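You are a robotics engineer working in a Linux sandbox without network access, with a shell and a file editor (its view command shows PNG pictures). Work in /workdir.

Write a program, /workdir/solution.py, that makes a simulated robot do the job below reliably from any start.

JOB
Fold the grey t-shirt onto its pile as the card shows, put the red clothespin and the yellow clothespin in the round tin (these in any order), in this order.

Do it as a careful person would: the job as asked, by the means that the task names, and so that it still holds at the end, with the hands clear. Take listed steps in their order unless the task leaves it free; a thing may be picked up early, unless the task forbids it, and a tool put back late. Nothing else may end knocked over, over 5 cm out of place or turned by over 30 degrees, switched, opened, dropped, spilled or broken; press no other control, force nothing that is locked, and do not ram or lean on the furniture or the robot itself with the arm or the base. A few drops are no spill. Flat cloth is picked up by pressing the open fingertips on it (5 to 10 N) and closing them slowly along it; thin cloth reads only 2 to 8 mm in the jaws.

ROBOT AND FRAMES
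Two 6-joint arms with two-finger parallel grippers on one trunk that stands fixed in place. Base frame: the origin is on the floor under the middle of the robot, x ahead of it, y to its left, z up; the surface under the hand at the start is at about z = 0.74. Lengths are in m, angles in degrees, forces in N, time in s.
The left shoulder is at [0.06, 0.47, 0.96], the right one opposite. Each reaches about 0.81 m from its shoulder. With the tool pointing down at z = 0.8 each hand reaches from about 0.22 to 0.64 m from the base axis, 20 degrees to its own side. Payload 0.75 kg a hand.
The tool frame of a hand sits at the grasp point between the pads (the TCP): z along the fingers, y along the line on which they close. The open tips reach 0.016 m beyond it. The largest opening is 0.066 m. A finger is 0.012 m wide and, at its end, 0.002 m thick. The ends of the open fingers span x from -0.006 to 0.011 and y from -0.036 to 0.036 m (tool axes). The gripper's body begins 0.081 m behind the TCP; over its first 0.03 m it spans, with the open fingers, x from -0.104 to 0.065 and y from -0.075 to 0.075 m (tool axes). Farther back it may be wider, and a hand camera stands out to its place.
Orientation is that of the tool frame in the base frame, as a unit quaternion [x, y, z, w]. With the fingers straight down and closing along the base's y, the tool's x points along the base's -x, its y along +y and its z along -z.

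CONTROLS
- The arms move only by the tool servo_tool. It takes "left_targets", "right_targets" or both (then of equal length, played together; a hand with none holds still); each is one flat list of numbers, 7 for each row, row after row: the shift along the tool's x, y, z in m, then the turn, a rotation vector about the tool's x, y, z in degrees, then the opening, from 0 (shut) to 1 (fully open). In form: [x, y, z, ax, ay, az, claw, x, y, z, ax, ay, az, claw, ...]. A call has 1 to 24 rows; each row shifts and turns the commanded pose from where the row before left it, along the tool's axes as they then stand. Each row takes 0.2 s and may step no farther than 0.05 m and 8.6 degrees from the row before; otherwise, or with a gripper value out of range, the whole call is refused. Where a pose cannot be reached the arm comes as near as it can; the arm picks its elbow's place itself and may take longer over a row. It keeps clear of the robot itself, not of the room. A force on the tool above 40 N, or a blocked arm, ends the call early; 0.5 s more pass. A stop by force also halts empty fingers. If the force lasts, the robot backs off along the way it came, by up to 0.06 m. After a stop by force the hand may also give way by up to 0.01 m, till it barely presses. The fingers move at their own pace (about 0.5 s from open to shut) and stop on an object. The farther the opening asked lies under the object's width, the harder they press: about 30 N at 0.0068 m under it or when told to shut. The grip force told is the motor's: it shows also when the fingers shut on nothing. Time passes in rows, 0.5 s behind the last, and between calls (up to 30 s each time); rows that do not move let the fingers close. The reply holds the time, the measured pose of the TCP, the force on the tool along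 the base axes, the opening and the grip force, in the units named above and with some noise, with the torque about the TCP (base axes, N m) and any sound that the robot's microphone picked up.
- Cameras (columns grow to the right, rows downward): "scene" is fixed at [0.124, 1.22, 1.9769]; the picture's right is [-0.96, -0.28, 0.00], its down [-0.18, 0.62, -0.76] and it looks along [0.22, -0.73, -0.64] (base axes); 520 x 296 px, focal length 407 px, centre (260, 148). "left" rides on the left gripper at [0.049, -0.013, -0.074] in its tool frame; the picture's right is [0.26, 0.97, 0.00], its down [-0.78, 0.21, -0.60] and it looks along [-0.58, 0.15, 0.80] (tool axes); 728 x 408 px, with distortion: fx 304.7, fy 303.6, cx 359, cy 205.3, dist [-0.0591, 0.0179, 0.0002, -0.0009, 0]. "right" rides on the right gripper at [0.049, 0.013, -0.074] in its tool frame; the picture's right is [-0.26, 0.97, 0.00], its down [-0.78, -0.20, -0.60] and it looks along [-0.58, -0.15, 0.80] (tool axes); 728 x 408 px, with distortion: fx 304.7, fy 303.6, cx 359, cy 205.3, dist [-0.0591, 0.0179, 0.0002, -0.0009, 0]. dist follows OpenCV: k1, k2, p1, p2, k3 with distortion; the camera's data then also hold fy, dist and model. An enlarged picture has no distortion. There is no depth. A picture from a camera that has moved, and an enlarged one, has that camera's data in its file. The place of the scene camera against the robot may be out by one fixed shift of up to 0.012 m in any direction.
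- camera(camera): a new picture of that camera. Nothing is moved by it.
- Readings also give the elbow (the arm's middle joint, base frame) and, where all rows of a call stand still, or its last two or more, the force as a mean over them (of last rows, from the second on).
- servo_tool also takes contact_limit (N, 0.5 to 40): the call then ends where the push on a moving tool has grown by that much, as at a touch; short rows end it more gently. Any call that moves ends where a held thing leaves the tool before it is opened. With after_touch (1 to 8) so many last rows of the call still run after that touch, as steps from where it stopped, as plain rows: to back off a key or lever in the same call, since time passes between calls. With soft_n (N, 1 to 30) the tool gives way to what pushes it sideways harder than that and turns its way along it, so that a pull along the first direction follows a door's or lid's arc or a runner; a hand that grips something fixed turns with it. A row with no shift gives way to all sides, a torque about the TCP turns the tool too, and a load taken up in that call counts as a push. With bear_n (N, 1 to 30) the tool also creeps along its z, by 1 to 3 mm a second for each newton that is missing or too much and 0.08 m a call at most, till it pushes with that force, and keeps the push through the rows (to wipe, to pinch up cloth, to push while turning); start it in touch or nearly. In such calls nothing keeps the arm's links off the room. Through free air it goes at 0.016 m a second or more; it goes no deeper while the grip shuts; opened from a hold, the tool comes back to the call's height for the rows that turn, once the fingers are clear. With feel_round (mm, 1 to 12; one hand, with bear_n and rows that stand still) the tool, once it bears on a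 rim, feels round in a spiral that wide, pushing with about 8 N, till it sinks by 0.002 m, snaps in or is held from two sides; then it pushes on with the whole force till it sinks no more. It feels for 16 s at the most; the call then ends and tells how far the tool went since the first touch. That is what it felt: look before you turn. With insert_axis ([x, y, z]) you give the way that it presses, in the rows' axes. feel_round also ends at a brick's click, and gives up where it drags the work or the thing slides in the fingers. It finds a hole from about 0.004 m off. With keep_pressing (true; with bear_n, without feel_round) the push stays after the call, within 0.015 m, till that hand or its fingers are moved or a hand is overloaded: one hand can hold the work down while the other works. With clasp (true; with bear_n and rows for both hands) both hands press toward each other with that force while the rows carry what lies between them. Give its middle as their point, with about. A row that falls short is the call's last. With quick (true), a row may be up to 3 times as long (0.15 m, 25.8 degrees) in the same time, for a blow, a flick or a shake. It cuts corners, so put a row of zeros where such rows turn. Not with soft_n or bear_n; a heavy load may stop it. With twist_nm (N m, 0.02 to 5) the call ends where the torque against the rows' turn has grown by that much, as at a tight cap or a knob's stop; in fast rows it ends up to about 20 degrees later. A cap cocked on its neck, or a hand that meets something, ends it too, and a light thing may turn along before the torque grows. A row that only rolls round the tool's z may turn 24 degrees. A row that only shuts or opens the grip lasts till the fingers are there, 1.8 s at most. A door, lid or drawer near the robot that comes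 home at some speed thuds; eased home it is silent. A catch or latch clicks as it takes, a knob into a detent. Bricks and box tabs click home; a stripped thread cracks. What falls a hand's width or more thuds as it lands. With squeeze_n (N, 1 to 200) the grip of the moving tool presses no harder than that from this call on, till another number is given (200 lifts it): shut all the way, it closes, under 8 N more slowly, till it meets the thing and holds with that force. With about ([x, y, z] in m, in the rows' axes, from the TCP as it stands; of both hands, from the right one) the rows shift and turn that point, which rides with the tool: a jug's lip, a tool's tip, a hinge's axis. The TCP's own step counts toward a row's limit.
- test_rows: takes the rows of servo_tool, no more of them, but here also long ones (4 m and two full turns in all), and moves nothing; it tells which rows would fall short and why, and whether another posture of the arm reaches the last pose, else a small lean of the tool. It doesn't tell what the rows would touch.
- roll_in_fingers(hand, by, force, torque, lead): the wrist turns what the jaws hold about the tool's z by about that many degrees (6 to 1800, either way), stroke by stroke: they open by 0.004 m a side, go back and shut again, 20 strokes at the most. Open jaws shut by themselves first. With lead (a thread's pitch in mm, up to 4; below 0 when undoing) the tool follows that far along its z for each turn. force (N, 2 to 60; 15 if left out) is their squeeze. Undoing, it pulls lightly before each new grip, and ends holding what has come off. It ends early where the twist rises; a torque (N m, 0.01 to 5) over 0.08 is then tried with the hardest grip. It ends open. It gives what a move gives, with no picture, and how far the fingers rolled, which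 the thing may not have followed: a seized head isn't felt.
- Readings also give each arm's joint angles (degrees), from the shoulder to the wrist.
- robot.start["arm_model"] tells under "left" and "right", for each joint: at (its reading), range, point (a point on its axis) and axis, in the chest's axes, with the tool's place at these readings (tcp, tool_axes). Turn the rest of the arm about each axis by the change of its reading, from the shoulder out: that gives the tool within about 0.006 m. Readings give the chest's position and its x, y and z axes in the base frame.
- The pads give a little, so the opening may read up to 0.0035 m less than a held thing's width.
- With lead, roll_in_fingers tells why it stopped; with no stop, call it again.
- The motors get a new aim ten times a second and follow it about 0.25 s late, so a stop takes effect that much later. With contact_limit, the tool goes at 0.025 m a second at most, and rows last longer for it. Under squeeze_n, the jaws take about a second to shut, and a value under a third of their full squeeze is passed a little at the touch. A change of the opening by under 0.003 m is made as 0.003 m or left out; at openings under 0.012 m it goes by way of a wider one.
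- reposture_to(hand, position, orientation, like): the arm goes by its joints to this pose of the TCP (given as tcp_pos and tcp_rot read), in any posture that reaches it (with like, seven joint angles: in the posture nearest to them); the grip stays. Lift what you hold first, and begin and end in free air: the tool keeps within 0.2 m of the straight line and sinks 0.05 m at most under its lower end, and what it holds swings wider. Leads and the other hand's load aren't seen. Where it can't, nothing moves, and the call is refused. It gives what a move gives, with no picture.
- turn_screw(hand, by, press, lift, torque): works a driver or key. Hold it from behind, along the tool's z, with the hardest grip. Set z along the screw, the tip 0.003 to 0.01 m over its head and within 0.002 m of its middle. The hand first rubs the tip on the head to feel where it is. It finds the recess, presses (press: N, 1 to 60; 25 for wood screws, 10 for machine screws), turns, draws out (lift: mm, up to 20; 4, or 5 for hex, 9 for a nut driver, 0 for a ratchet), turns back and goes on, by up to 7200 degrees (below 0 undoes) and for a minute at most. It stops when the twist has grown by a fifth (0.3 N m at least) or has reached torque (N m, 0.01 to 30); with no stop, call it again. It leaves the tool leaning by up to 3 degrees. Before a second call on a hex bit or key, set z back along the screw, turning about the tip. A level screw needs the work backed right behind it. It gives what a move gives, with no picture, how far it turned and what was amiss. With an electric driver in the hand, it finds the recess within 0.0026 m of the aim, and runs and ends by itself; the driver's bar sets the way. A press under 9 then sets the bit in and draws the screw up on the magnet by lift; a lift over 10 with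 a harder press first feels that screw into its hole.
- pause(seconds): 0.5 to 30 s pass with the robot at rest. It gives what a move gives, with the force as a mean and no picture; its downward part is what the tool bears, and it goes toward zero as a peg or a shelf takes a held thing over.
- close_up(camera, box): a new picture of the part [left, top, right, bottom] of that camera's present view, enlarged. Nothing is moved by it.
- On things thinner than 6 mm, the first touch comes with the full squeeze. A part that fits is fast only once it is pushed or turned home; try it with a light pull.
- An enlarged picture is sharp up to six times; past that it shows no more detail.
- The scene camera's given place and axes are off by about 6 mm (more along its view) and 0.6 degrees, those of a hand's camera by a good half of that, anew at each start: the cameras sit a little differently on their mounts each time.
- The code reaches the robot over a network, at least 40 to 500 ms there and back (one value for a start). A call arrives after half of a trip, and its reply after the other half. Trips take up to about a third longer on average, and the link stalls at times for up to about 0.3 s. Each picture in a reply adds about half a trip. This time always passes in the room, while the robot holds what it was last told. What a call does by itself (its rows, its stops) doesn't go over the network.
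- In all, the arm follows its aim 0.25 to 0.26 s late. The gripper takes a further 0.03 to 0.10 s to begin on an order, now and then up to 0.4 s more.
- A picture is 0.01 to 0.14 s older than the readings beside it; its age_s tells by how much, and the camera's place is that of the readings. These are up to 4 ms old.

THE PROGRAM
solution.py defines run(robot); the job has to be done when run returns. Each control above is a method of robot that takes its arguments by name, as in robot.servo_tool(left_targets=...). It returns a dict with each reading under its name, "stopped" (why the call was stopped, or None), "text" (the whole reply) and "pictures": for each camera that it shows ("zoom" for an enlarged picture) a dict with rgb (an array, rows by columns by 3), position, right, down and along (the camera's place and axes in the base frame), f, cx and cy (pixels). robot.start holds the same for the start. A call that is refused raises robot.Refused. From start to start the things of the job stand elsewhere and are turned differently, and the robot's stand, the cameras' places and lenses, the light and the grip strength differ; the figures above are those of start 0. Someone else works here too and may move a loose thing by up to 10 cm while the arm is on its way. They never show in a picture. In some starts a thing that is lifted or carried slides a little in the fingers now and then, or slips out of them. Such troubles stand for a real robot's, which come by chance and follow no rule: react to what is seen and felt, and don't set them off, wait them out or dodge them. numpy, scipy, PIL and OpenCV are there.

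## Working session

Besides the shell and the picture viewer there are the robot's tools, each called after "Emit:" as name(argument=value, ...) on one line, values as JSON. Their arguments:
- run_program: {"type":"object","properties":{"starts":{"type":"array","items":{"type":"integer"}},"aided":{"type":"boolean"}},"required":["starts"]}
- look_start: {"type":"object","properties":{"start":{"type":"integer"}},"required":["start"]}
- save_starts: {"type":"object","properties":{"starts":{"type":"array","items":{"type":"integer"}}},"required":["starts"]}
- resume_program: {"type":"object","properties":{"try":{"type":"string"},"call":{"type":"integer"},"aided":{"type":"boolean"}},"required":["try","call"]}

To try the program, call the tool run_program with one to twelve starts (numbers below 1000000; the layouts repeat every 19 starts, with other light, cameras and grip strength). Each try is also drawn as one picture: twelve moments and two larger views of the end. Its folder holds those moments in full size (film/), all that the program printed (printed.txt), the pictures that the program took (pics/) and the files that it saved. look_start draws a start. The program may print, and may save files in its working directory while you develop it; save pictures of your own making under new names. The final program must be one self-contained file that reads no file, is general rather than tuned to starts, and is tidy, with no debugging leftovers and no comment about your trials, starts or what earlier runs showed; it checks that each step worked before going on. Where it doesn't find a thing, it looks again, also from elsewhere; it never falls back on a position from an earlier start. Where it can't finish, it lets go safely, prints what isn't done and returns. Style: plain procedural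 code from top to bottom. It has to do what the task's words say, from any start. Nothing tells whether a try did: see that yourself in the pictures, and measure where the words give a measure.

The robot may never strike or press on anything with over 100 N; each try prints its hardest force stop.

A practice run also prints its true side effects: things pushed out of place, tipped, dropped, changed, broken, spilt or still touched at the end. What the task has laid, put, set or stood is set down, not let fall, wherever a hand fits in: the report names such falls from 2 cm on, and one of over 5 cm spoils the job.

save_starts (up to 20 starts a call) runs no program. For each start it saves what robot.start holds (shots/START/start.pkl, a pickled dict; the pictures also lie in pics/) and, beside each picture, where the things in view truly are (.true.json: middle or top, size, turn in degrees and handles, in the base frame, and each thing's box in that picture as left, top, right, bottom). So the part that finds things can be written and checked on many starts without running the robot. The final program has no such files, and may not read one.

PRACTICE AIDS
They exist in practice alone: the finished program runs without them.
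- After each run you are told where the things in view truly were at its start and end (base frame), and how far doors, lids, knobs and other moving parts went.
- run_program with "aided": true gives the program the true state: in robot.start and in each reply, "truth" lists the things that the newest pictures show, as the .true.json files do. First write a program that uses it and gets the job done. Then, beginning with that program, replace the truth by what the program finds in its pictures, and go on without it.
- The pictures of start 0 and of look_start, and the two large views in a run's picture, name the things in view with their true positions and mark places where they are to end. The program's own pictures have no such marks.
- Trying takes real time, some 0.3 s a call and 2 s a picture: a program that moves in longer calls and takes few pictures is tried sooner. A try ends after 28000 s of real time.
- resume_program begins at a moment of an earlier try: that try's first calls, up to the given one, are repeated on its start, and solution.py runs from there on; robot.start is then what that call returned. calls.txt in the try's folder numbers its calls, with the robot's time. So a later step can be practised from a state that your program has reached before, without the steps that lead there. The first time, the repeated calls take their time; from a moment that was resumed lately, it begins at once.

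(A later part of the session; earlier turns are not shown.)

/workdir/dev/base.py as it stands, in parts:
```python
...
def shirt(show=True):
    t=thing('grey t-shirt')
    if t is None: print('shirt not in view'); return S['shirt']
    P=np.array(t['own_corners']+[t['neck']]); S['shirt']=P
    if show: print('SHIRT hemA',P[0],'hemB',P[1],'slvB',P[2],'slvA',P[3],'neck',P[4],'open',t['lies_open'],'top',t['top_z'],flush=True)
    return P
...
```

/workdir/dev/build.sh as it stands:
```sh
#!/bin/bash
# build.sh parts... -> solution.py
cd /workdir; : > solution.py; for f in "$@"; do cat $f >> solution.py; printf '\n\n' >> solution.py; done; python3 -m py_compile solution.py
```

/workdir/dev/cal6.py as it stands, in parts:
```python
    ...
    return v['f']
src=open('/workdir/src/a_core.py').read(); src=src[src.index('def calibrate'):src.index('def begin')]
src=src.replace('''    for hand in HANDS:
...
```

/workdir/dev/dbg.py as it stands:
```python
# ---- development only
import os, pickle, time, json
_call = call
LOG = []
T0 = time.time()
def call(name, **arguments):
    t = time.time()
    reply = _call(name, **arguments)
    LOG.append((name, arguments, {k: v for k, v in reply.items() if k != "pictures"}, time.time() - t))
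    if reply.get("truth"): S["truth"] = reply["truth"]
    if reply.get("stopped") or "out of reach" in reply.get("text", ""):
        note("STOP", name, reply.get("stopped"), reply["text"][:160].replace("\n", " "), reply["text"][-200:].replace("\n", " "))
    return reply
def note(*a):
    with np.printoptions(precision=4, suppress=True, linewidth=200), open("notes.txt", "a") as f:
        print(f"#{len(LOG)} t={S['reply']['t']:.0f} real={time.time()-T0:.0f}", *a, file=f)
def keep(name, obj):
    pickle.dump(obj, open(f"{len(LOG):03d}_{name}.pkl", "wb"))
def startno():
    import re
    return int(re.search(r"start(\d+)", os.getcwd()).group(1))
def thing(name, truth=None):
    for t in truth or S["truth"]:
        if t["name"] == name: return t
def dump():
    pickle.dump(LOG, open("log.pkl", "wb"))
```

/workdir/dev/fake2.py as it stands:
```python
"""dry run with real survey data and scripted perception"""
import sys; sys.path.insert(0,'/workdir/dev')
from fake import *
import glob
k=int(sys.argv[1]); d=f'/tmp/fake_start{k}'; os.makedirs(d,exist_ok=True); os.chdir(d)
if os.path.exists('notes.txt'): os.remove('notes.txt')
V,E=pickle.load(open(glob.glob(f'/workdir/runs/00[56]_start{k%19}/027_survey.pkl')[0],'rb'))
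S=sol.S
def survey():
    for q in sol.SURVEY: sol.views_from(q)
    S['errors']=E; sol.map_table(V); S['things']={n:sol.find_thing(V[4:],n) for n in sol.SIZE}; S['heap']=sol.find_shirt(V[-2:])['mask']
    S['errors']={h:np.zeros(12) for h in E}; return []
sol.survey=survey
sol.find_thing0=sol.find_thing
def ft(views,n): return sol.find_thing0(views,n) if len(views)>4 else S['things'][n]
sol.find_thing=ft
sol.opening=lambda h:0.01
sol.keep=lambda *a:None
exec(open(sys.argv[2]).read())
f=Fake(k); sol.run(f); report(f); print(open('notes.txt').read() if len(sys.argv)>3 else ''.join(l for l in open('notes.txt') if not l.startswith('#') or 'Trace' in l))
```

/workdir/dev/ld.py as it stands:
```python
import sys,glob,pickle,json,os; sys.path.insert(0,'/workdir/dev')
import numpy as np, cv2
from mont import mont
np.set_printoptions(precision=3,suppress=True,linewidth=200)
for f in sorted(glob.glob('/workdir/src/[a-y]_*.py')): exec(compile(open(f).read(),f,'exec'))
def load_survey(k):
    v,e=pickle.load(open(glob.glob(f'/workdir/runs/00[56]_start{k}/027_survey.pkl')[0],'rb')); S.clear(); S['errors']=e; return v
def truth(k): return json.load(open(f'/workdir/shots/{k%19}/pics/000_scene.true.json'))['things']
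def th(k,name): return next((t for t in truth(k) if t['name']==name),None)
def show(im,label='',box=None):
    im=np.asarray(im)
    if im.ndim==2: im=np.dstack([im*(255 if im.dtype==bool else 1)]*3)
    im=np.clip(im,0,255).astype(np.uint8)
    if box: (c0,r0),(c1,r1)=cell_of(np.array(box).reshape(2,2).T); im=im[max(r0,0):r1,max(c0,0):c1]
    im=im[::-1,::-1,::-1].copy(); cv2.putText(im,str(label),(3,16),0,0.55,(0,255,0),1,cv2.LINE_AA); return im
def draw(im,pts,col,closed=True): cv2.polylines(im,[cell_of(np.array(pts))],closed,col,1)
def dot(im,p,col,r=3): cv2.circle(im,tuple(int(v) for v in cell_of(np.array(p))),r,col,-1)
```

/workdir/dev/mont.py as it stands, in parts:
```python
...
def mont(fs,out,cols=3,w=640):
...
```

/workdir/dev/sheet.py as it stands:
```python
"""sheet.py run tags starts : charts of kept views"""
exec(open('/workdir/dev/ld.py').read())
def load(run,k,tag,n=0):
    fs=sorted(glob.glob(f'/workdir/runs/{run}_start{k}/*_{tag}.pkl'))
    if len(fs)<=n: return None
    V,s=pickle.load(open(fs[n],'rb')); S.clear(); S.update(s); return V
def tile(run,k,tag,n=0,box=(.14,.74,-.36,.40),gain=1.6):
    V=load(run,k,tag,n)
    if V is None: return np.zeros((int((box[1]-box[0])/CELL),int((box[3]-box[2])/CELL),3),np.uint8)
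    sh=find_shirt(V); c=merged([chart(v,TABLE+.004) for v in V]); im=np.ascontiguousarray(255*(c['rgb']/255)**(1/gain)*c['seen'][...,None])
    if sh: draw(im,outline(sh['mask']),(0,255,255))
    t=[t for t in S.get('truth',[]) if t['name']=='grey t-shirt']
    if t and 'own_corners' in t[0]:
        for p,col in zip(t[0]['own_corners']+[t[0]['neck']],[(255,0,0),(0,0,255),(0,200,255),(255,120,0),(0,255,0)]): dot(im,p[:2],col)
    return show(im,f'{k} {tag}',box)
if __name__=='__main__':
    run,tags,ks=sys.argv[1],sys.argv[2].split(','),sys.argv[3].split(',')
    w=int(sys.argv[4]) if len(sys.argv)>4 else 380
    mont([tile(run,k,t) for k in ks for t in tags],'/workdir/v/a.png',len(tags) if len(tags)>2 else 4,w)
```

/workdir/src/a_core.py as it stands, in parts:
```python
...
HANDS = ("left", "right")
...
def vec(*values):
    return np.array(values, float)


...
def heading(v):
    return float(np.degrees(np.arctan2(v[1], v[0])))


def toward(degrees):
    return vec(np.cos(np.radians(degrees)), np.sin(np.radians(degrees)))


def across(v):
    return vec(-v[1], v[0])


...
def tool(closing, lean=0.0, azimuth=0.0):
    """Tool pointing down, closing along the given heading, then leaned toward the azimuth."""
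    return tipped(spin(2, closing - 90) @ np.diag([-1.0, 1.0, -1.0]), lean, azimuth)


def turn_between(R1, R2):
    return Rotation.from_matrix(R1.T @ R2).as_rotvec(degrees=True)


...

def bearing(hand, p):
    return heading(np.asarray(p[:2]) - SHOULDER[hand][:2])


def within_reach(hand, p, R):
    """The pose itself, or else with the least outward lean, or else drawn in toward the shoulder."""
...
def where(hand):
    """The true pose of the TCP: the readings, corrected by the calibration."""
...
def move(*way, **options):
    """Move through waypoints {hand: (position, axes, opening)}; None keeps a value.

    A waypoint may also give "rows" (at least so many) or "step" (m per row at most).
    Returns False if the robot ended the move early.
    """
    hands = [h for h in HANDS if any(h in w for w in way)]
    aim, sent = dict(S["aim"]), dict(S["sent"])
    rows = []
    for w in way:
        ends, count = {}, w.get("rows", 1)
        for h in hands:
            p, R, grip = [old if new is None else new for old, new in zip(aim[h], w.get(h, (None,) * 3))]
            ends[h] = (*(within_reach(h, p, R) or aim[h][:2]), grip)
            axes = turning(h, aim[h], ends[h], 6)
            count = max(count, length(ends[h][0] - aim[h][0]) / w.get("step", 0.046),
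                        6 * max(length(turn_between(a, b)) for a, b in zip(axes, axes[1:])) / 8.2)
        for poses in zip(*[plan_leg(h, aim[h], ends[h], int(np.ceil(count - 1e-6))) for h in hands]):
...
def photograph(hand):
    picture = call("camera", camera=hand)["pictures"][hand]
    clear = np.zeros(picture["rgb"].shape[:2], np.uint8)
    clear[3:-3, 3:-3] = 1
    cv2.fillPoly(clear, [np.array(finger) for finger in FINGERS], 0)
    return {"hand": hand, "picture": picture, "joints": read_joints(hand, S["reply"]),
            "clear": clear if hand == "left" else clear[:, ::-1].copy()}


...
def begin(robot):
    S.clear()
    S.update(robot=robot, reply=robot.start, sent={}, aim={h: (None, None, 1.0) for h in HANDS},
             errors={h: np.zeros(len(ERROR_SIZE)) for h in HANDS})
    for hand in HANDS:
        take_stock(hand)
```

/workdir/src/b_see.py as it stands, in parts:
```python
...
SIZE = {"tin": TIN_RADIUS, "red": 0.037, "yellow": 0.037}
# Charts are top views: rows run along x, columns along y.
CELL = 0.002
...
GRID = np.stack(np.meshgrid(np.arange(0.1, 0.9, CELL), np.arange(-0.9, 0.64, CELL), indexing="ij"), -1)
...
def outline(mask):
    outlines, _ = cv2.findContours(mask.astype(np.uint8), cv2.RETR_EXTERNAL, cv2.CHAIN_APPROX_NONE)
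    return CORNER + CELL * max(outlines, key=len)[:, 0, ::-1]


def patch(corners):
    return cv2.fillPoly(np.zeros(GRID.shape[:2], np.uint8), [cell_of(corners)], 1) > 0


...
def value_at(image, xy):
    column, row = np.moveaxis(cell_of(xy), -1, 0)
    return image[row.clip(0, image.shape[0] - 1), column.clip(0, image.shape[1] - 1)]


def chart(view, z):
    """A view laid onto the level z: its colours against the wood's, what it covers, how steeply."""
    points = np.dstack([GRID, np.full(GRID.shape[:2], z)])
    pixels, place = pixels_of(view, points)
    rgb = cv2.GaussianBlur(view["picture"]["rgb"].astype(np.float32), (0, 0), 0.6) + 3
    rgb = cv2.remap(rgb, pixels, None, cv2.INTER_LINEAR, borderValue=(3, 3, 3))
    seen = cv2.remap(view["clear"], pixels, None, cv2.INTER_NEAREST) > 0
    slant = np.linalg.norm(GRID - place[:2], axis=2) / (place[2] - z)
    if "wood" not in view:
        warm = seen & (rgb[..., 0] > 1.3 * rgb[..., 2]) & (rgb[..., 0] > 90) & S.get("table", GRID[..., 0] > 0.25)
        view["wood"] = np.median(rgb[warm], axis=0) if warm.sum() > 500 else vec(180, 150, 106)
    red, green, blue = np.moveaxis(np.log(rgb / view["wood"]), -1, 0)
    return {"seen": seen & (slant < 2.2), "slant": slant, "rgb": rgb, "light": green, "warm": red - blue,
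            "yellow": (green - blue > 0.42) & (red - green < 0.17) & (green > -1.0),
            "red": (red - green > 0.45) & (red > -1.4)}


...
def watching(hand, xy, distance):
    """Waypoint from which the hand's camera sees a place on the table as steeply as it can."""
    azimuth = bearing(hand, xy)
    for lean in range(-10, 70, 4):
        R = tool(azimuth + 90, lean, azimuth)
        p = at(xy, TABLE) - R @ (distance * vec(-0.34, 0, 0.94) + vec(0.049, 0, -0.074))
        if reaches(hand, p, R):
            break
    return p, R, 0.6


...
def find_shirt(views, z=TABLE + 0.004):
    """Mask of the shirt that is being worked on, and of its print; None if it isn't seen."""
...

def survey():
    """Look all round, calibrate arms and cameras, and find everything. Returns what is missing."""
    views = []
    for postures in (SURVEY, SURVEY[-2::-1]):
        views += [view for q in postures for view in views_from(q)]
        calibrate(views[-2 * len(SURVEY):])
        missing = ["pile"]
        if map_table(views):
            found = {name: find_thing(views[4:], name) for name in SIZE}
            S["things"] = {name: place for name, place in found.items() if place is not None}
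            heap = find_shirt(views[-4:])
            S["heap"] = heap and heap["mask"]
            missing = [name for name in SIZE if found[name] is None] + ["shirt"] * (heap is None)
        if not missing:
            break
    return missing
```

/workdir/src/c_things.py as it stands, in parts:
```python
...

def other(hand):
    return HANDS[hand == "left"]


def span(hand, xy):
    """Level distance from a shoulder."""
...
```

View /workdir/v/a.png

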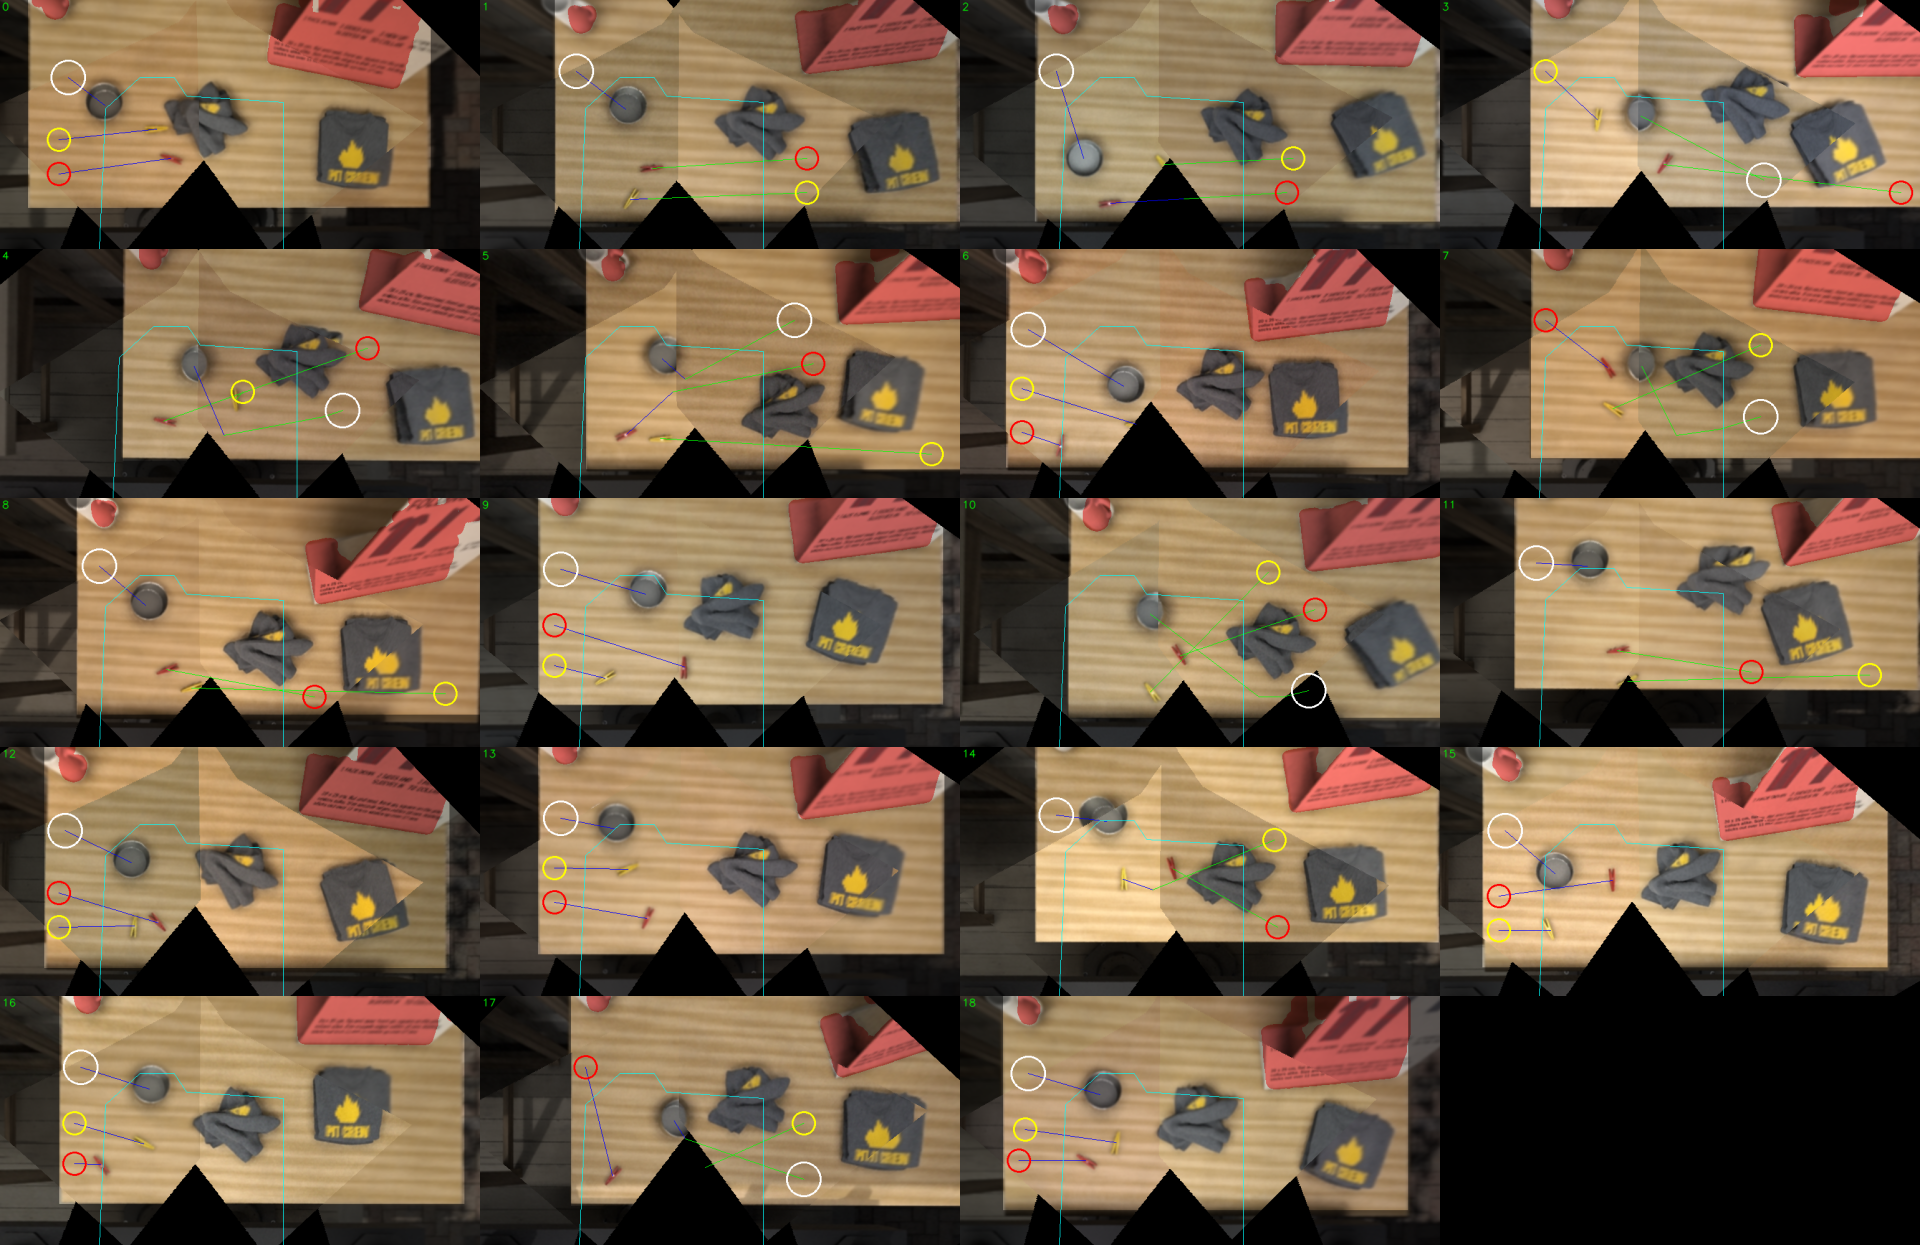

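```bash
cd /workdir; python3 - <<'E'
import re
s=open('src/a_core.py').read()
s=s.replace('''def bearing(hand, p):''','''def clears_stand(p, R):
    """Whether the gripper's body stays off the robot's own stand."""
    return all(x > 0.255 - 0.65 * (z - level) for (x, _, z), level in ((p, 0.76), (p - 0.11 * R[:, 2], 0.87)))


def other(hand):
    return HANDS[hand == "left"]


def bearing(hand, p):''')
s=s.replace('''    hands = [h for h in HANDS if any(h in w for w in way)]
''','''    hands = [h for h in HANDS if any(h in w for w in way)]
    if not hands:
        return True
''')
s=s.replace('''            "clear": clear if hand == "left" else clear[:, ::-1].copy()}''','''            "clear": clear if hand == "left" else clear[:, ::-1].copy(), "other": where(other(hand))}''')
open('src/a_core.py','w').write(s)
s=open('src/c_things.py').read()
s=s.replace('''def other(hand):
    return HANDS[hand == "left"]


''','')
open('src/c_things.py','w').write(s)
s=open('src/b_see.py').read()
s=s.replace('''def chart(view, z):
''','''def hidden_by_hand(view, place, z):
    """The part of the level z that the other hand hides from a camera above it."""
    p, R = view["other"]
    corners = p + GRIPPER @ R.T
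    if corners[:, 2].max() > place[2] - 0.1:
        return np.zeros(GRID.shape[:2], bool)
    shadow = place + (corners - place) * (place[2] - z) / (place[2] - corners[:, 2:])
    return patch(cv2.convexHull(shadow[:, :2].astype(np.float32))[:, 0])


def chart(view, z):
''')
s=s.replace('''    seen = cv2.remap(view["clear"], pixels, None, cv2.INTER_NEAREST) > 0
''','''    seen = (cv2.remap(view["clear"], pixels, None, cv2.INTER_NEAREST) > 0) & ~hidden_by_hand(view, place, z)
''')
s=s.replace('''# Charts are top views''','''GRIPPER = np.array([*itertools.product((-0.11, 0.08), (-0.08, 0.08), (-0.07, -0.2)), (0, 0, 0.016)])
# Charts are top views''')
s=s.replace("    return p, R, 0.6\n","    return p, R, 1.0\n")
s=s.replace('''def survey():''','''# The outline of a flat t-shirt: so far to the right of its middle line, so far up from its hem.
NECK, SHOULDER_SEAM, SLEEVE_TIP, HEM_CORNER = (0.06, 0.455), (0.162, 0.405), (0.262, 0.31), (0.17, 0.0)
HALF = np.array([(0.0, 0.445), NECK, SHOULDER_SEAM, SLEEVE_TIP, (0.205, 0.235), (0.17, 0.255), HEM_CORNER])
PATTERN = np.vstack([HALF, HALF[:0:-1] * (-1, 1)])


def on_pattern(fit, points):
    """Where points of the pattern lie on the table."""
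    return fit["hem"] + np.asarray(points) @ np.array([-across(fit["up"]), fit["up"]])


def fit_pattern(shirt, collars, beyond):
    """Match the pattern to the part of the shirt beyond an x, with its collar toward one of the headings.

    Gives the middle of the hem, the way up to the collar, and the mean gap between the outlines.
    """
    valid = shirt["chart"]["seen"] & (GRID[..., 0] > beyond)
    weight = (valid * (2 * shirt["mask"] - 1)).astype(np.float32)[::2, 200::2]
    fits = []
    for collar in collars:
        up = toward(collar)
        corners = on_pattern({"hem": -0.23 * up, "up": up}, PATTERN)[:, ::-1] / (2 * CELL) + 75
        stencil = cv2.fillPoly(np.zeros((151, 151), np.uint8), [np.round(8 * corners).astype(np.int32)], 1, shift=3)
        score = cv2.filter2D(weight, -1, stencil.astype(np.float32), borderType=cv2.BORDER_CONSTANT)
        _, best, _, (column, row) = cv2.minMaxLoc(score)
        fits.append((best, collar, GRID[::2, 200::2][row, column] - 0.23 * up))
    best, collar, hem = max(fits, key=lambda fit: fit[0])
    edge = CELL * max(value_at(valid, outline(shirt["mask"])).sum(), 1)
    return {"hem": hem, "up": toward(collar), "gap": (np.sum(weight > 0) - best) * (2 * CELL) ** 2 / edge, "edge": edge}


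def survey():''')
open('src/b_see.py','w').write(s)
s=open('dev/sheet.py').read()
s=s.replace("S.update(s); return V","S.update(s)\n    for v in V: v.setdefault('other',(vec(0,0,5),np.eye(3)))\n    return V")
open('dev/sheet.py','w').write(s)
s=open('dev/ld.py').read()
s=s.replace("S['errors']=e; return v","S['errors']=e; [x.setdefault('other',(vec(0,0,5),np.eye(3))) for x in v]; return v")
open('dev/ld.py','w').write(s)
s=open('dev/fake2.py').read()
s=s.replace("S=sol.S\n","S=sol.S\nfor x in V: x.setdefault('other',(np.array([0,0,5.]),np.eye(3)))\n")
open('dev/fake2.py','w').write(s)
E
cat > dev/t_fit.py <<'E'
import sys; sys.path.insert(0,'/workdir/dev')
from sheet import *
import time
ims=[]
for tag in ('diag','lay1','lay2'):
  for k in (0,1,2,3,4,5,6,7,10,11):
    V=load('007',k,tag)
    if V is None: continue
    if tag=='diag': V[0]['other']=(vec(S['near']+.04,S['spot'][1]-.03-.27,.77),tool(0))
    sh=find_shirt(V)
    if sh is None: continue
    c=sh['chart']; im=np.ascontiguousarray(255*(c['rgb']/255)**(1/1.6)*c['seen'][...,None]); t=time.time(); out=[]
    for mid,col in ((40,(0,255,0)),(-40,(255,0,0)),(180,(0,0,255)),(90,(255,255,255))):
        f=fit_pattern(sh,range(mid-20,mid+21,4),S['near']+0.125); out.append((f['gap'],round(heading(f['up'])),f,col))
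    b=min(out,key=lambda o:o[0]); draw(im,on_pattern(b[2],PATTERN),b[3])
    print(tag,k,[(round(o[0]*1000,1),o[1]) for o in out],'edge',round(b[2]['edge'],2),round(time.time()-t,2))
    ims.append(show(im,f'{k} {tag} {b[0]*1000:.1f}',(.14,.74,-.36,.40)))
mont(ims,'/workdir/v/a.png',5,380)
E
python3 dev/t_fit.py
```

```text
diag 0 [(np.float64(9.7), 36), (np.float64(11.2), -32), (np.float64(2.0), -176), (np.float64(20.8), 110)] edge 0.52 0.15
diag 1 [(np.float64(2.0), 56), (np.float64(11.2), -20), (np.float64(4.3), -160), (np.float64(7.5), 70)] edge 0.27 0.14
diag 2 [(np.float64(7.1), 20), (np.float64(8.5), -48), (np.float64(9.2), 168), (np.float64(4.5), 98)] edge 0.26 0.14
diag 3 [(np.float64(1.9), 48), (np.float64(4.6), -24), (np.float64(4.6), -168), (np.float64(10.2), 70)] edge 0.27 0.14
diag 4 [(np.float64(3.8), 36), (np.float64(7.9), -20), (np.float64(10.1), -164), (np.float64(21.5), 70)] edge 0.4 0.14
diag 5 [(np.float64(4.2), 48), (np.float64(4.2), -24), (np.float64(6.4), -168), (np.float64(12.4), 70)] edge 0.26 0.15
diag 6 [(np.float64(2.6), 44), (np.float64(9.3), -28), (np.float64(9.1), -164), (np.float64(17.2), 70)] edge 0.37 0.15
diag 7 [(np.float64(2.5), 52), (np.float64(10.1), -24), (np.float64(4.4), -160), (np.float64(11.1), 70)] edge 0.33 0.15
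diag 11 [(np.float64(4.5), 44), (np.float64(18.2), -40), (np.float64(9.4), -164), (np.float64(20.3), 70)] edge 0.48 0.14
lay1 0 [(np.float64(24.0), 60), (np.float64(12.3), -60), (np.float64(23.5), 160), (np.float64(21.4), 74)] edge 0.53 0.15
lay1 2 [(np.float64(26.2), 60), (np.float64(23.5), -60), (np.float64(26.9), 160), (np.float64(20.0), 78)] edge 0.47 0.14
lay1 3 [(np.float64(15.5), 48), (np.float64(15.0), -56), (np.float64(17.3), 160), (np.float64(28.1), 70)] edge 0.53 0.14
lay1 4 [(np.float64(3.7), 36), (np.float64(7.5), -20), (np.float64(9.9), -164), (np.float64(21.6), 70)] edge 0.4 0.14
lay1 5 [(np.float64(18.2), 24), (np.float64(12.9), -60), (np.float64(12.5), 160), (np.float64(16.5), 94)] edge 0.41 0.15
lay1 6 [(np.float64(17.0), 28), (np.float64(19.0), -20), (np.float64(11.7), -172), (np.float64(10.7), 110)] edge 0.65 0.14
lay1 7 [(np.float64(12.7), 48), (np.float64(19.7), -32), (np.float64(10.8), -164), (np.float64(21.4), 110)] edge 0.63 0.14
lay1 11 [(np.float64(18.8), 20), (np.float64(19.6), -20), (np.float64(14.0), -172), (np.float64(9.8), 106)] edge 0.62 0.14
lay2 0 [(np.float64(54.4), 40), (np.float64(50.4), -44), (np.float64(44.9), 172), (np.float64(60.8), 70)] edge 0.86 0.14
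lay2 3 [(np.float64(27.5), 52), (np.float64(18.4), -52), (np.float64(22.6), 160), (np.float64(36.9), 70)] edge 0.62 0.14
lay2 4 [(np.float64(31.3), 44), (np.float64(39.6), -60), (np.float64(30.6), 180), (np.float64(46.7), 70)] edge 0.77 0.15
lay2 5 [(np.float64(30.4), 60), (np.float64(36.7), -60), (np.float64(40.6), -160), (np.float64(28.7), 70)] edge 0.43 0.14
lay2 6 [(np.float64(34.0), 60), (np.float64(21.1), -44), (np.float64(21.4), 168), (np.float64(32.2), 70)] edge 0.74 0.14
lay2 7 [(np.float64(20.8), 28), (np.float64(19.7), -36), (np.float64(15.3), 164), (np.float64(15.8), 90)] edge 0.73 0.14
lay2 11 [(np.float64(21.4), 60), (np.float64(20.3), -40), (np.float64(26.2), 160), (np.float64(5.0), 82)] edge 0.8 0.14
```

View /workdir/v/a.png

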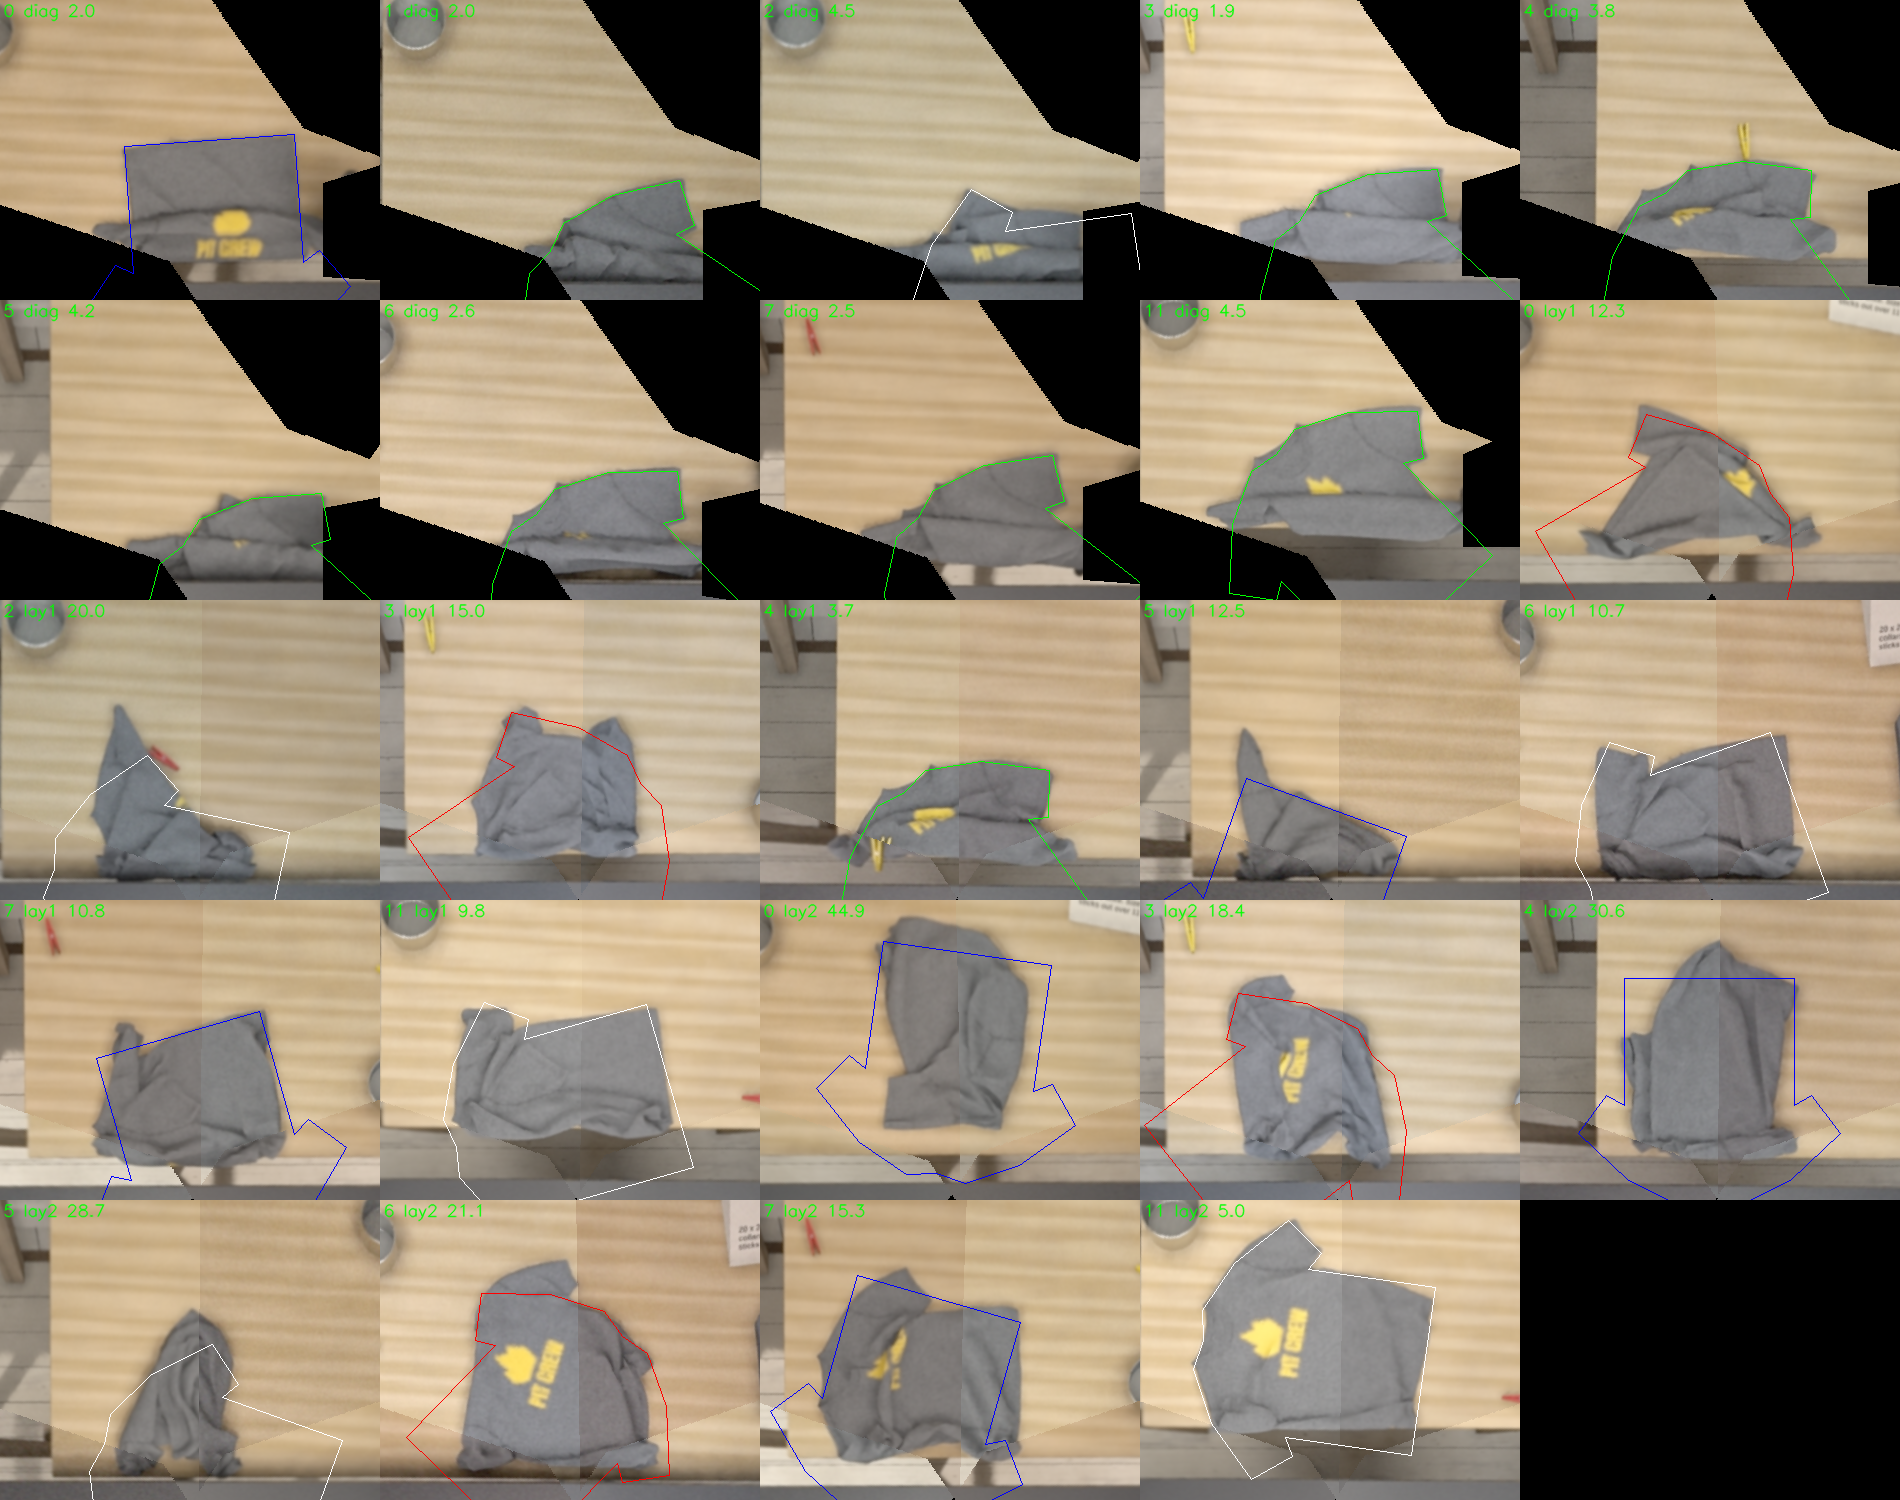

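```bash
cd /workdir; cat > dev/exp3.py <<'E'
def tested(poses):
    t = {}
    for h, (p, R) in poses.items():
        p0, R0 = S["sent"][h]
        t[h + "_targets"] = [float(v) for v in (*(R0.T @ (p - p0)), *turn_between(R0, R), 0.5)]
    return S["robot"].test_rows(**t)["text"]
def run(robot):
    begin(robot)
    move({"left": (vec(0.38, 0.25, 0.92), tool(90), 0.5), "right": (vec(0.3, -0.45, 1.1), tool(90), 0.5)})
    note(tested({"left": (vec(0.4, 0.2, 0.76), tool(90))}))
    note(tested({"left": (vec(0.2, 0.2, 0.76), tool(90))}))
    note(tested({"left": (vec(0.9, 0.2, 0.76), tool(90))}))
    for yaw in (90, 0, 170):
        move({"left": (vec(0.38, 0.25, 0.92), tool(yaw), 0.5)})
        for y in (0.0, 0.22):
            for lean in (-25, 0, 25):
                out = []
                for z in (0.757, 0.79, 0.84):
                    lo, hi = 0.12, 0.36
                    for _ in range(6):
                        x = (lo + hi) / 2
                        if "meet" in tested({"left": (vec(x, y, z), tool(yaw, lean, 0))}): lo = x
                        else: hi = x
                    out.append(round(hi, 3))
                note("yaw", yaw, "y", y, "lean", lean, out)
    move({"left": (vec(0.3, 0.1, 0.95), tool(20), 0.5), "right": (vec(0.45, -0.3, 0.95), tool(90), 0.5)})
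    for y in (-0.17, -0.06, 0.03):
        for ra in (90, 0, 180):
            pl = within_reach("left", vec(0.3, y, 0.76), tool(20 if y < -0.1 else 90))
            lo, hi = 0.05, 0.3
            for _ in range(5):
                d = (lo + hi) / 2
                text = tested({"left": pl, "right": within_reach("right", vec(0.3 + d, y, 0.76), tool(ra))})
                if "meet" in text: lo = d; bad = text
                else: hi = d
            note("two hands y", y, "right yaw", ra, "gap", round(hi, 3), bad[:150])
E
dev/build.sh src/a_core.py src/b_see.py src/c_things.py dev/dbg.py dev/exp3.py
```

```text
(no output)
```

Emit:
run_program(starts=[2], aided=true)

```text
start 2: the program crashed; ended at 79 s after 337 calls; force stops 0; side effects: none; picture: runs/008_start2/film.png
truly, at the start (base frame, m): grey t-shirt middle [0.495, -0.274, 0.766], its own corners (two of the hem, then the upper outer ends) [[0.436, -0.276, 0.746], [0.477, -0.242, 0.742], [0.492, -0.309, 0.741], [0.547, -0.138, 0.747]], the middle of its top edge [0.547, -0.253, 0.742], 21% lying open; red clothespin middle [0.245, 0.158, 0.745], turned -81.0 degrees; tin top [0.387, 0.241, 0.744], turned -25.0 degrees; yellow clothespin middle [0.369, -0.013, 0.745], turned 39.0 degrees; round tin middle [0.387, 0.241, 0.765], turned -25.0 degrees
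truly, at the end (base frame, m): grey t-shirt middle [0.495, -0.274, 0.766], its own corners (two of the hem, then the upper outer ends) [[0.436, -0.276, 0.746], [0.477, -0.242, 0.742], [0.492, -0.309, 0.741], [0.547, -0.138, 0.747]], the middle of its top edge [0.547, -0.253, 0.742], 21% lying open; tin top [0.387, 0.241, 0.744], turned -25.0 degrees; yellow clothespin middle [0.369, -0.013, 0.745], turned 39.0 degrees; round tin middle [0.387, 0.241, 0.765], turned -25.0 degrees; folded grey t-shirt middle [0.466, -0.678, 0.771], turned -66.0 degrees; folded grey t-shirt middle [0.463, -0.674, 0.75], turned -69.0 degrees
Traceback (most recent call last):
  File "solution.py", line 897, in run
    note("two hands y", y, "right yaw", ra, "gap", round(hi, 3), bad[:150])
                                                                 ^^^
UnboundLocalError: cannot access local variable 'bad' where it is not associated with a value
```

```bash
cd /workdir; cut -c1-330 runs/008_start2/notes.txt
```

```text
#1 t=2 real=2 every row is in reach
#1 t=2 real=2 left hand would fall short: row 1 (row 1: the arm would meet the robot's body; short by 0.006 m and 0.0 degrees; no clear posture reaches the last pose from here; it does with the tool turned by [-11.0, 11.0, 0.0] degrees about the base axes)
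#1 t=2 real=3 left hand would fall short: row 1 (row 1: joint 2 at its end (1 is at the shoulder); short by 0.311 m and 0.0 degrees; no clear posture reaches the last pose from here)
#2 t=4 real=9 yaw 90 y 0.0 lean -25 [0.184, 0.188, 0.188]
#2 t=4 real=15 yaw 90 y 0.0 lean 0 [0.229, 0.195, 0.184]
#2 t=4 real=20 yaw 90 y 0.0 lean 25 [0.266, 0.221, 0.18]
#2 t=4 real=26 yaw 90 y 0.22 lean -25 [0.18, 0.188, 0.188]
#2 t=4 real=32 yaw 90 y 0.22 lean 0 [0.229, 0.195, 0.18]
#2 t=4 real=38 yaw 90 y 0.22 lean 25 [0.266, 0.232, 0.18]
#3 t=27 real=46 yaw 0 y 0.0 lean -25 [0.199, 0.199, 0.165]
#3 t=27 real=53 yaw 0 y 0.0 lean 0 [0.24, 0.214, 0.195]
#3 t=27 real=59 yaw 0 y 0.0 lean 25 [0.285, 0.274, 0.195]
#3 t=27 real=64 yaw 0 y 0.22 lean -25 [0.195, 0.195, 0.191]
#3 t=27 real=70 yaw 0 y 0.22 lean 0 [0.247, 0.214, 0.191]
#3 t=27 real=75 yaw 0 y 0.22 lean 25 [0.285, 0.274, 0.195]
#4 t=53 real=85 yaw 170 y 0.0 lean -25 [0.199, 0.199, 0.169]
#4 t=53 real=90 yaw 170 y 0.0 lean 0 [0.244, 0.217, 0.195]
#4 t=53 real=96 yaw 170 y 0.0 lean 25 [0.281, 0.214, 0.124]
#4 t=53 real=103 yaw 170 y 0.22 lean -25 [0.195, 0.195, 0.191]
#4 t=53 real=109 yaw 170 y 0.22 lean 0 [0.247, 0.217, 0.195]
#4 t=53 real=115 yaw 170 y 0.22 lean 25 [0.169, 0.143, 0.124]
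```

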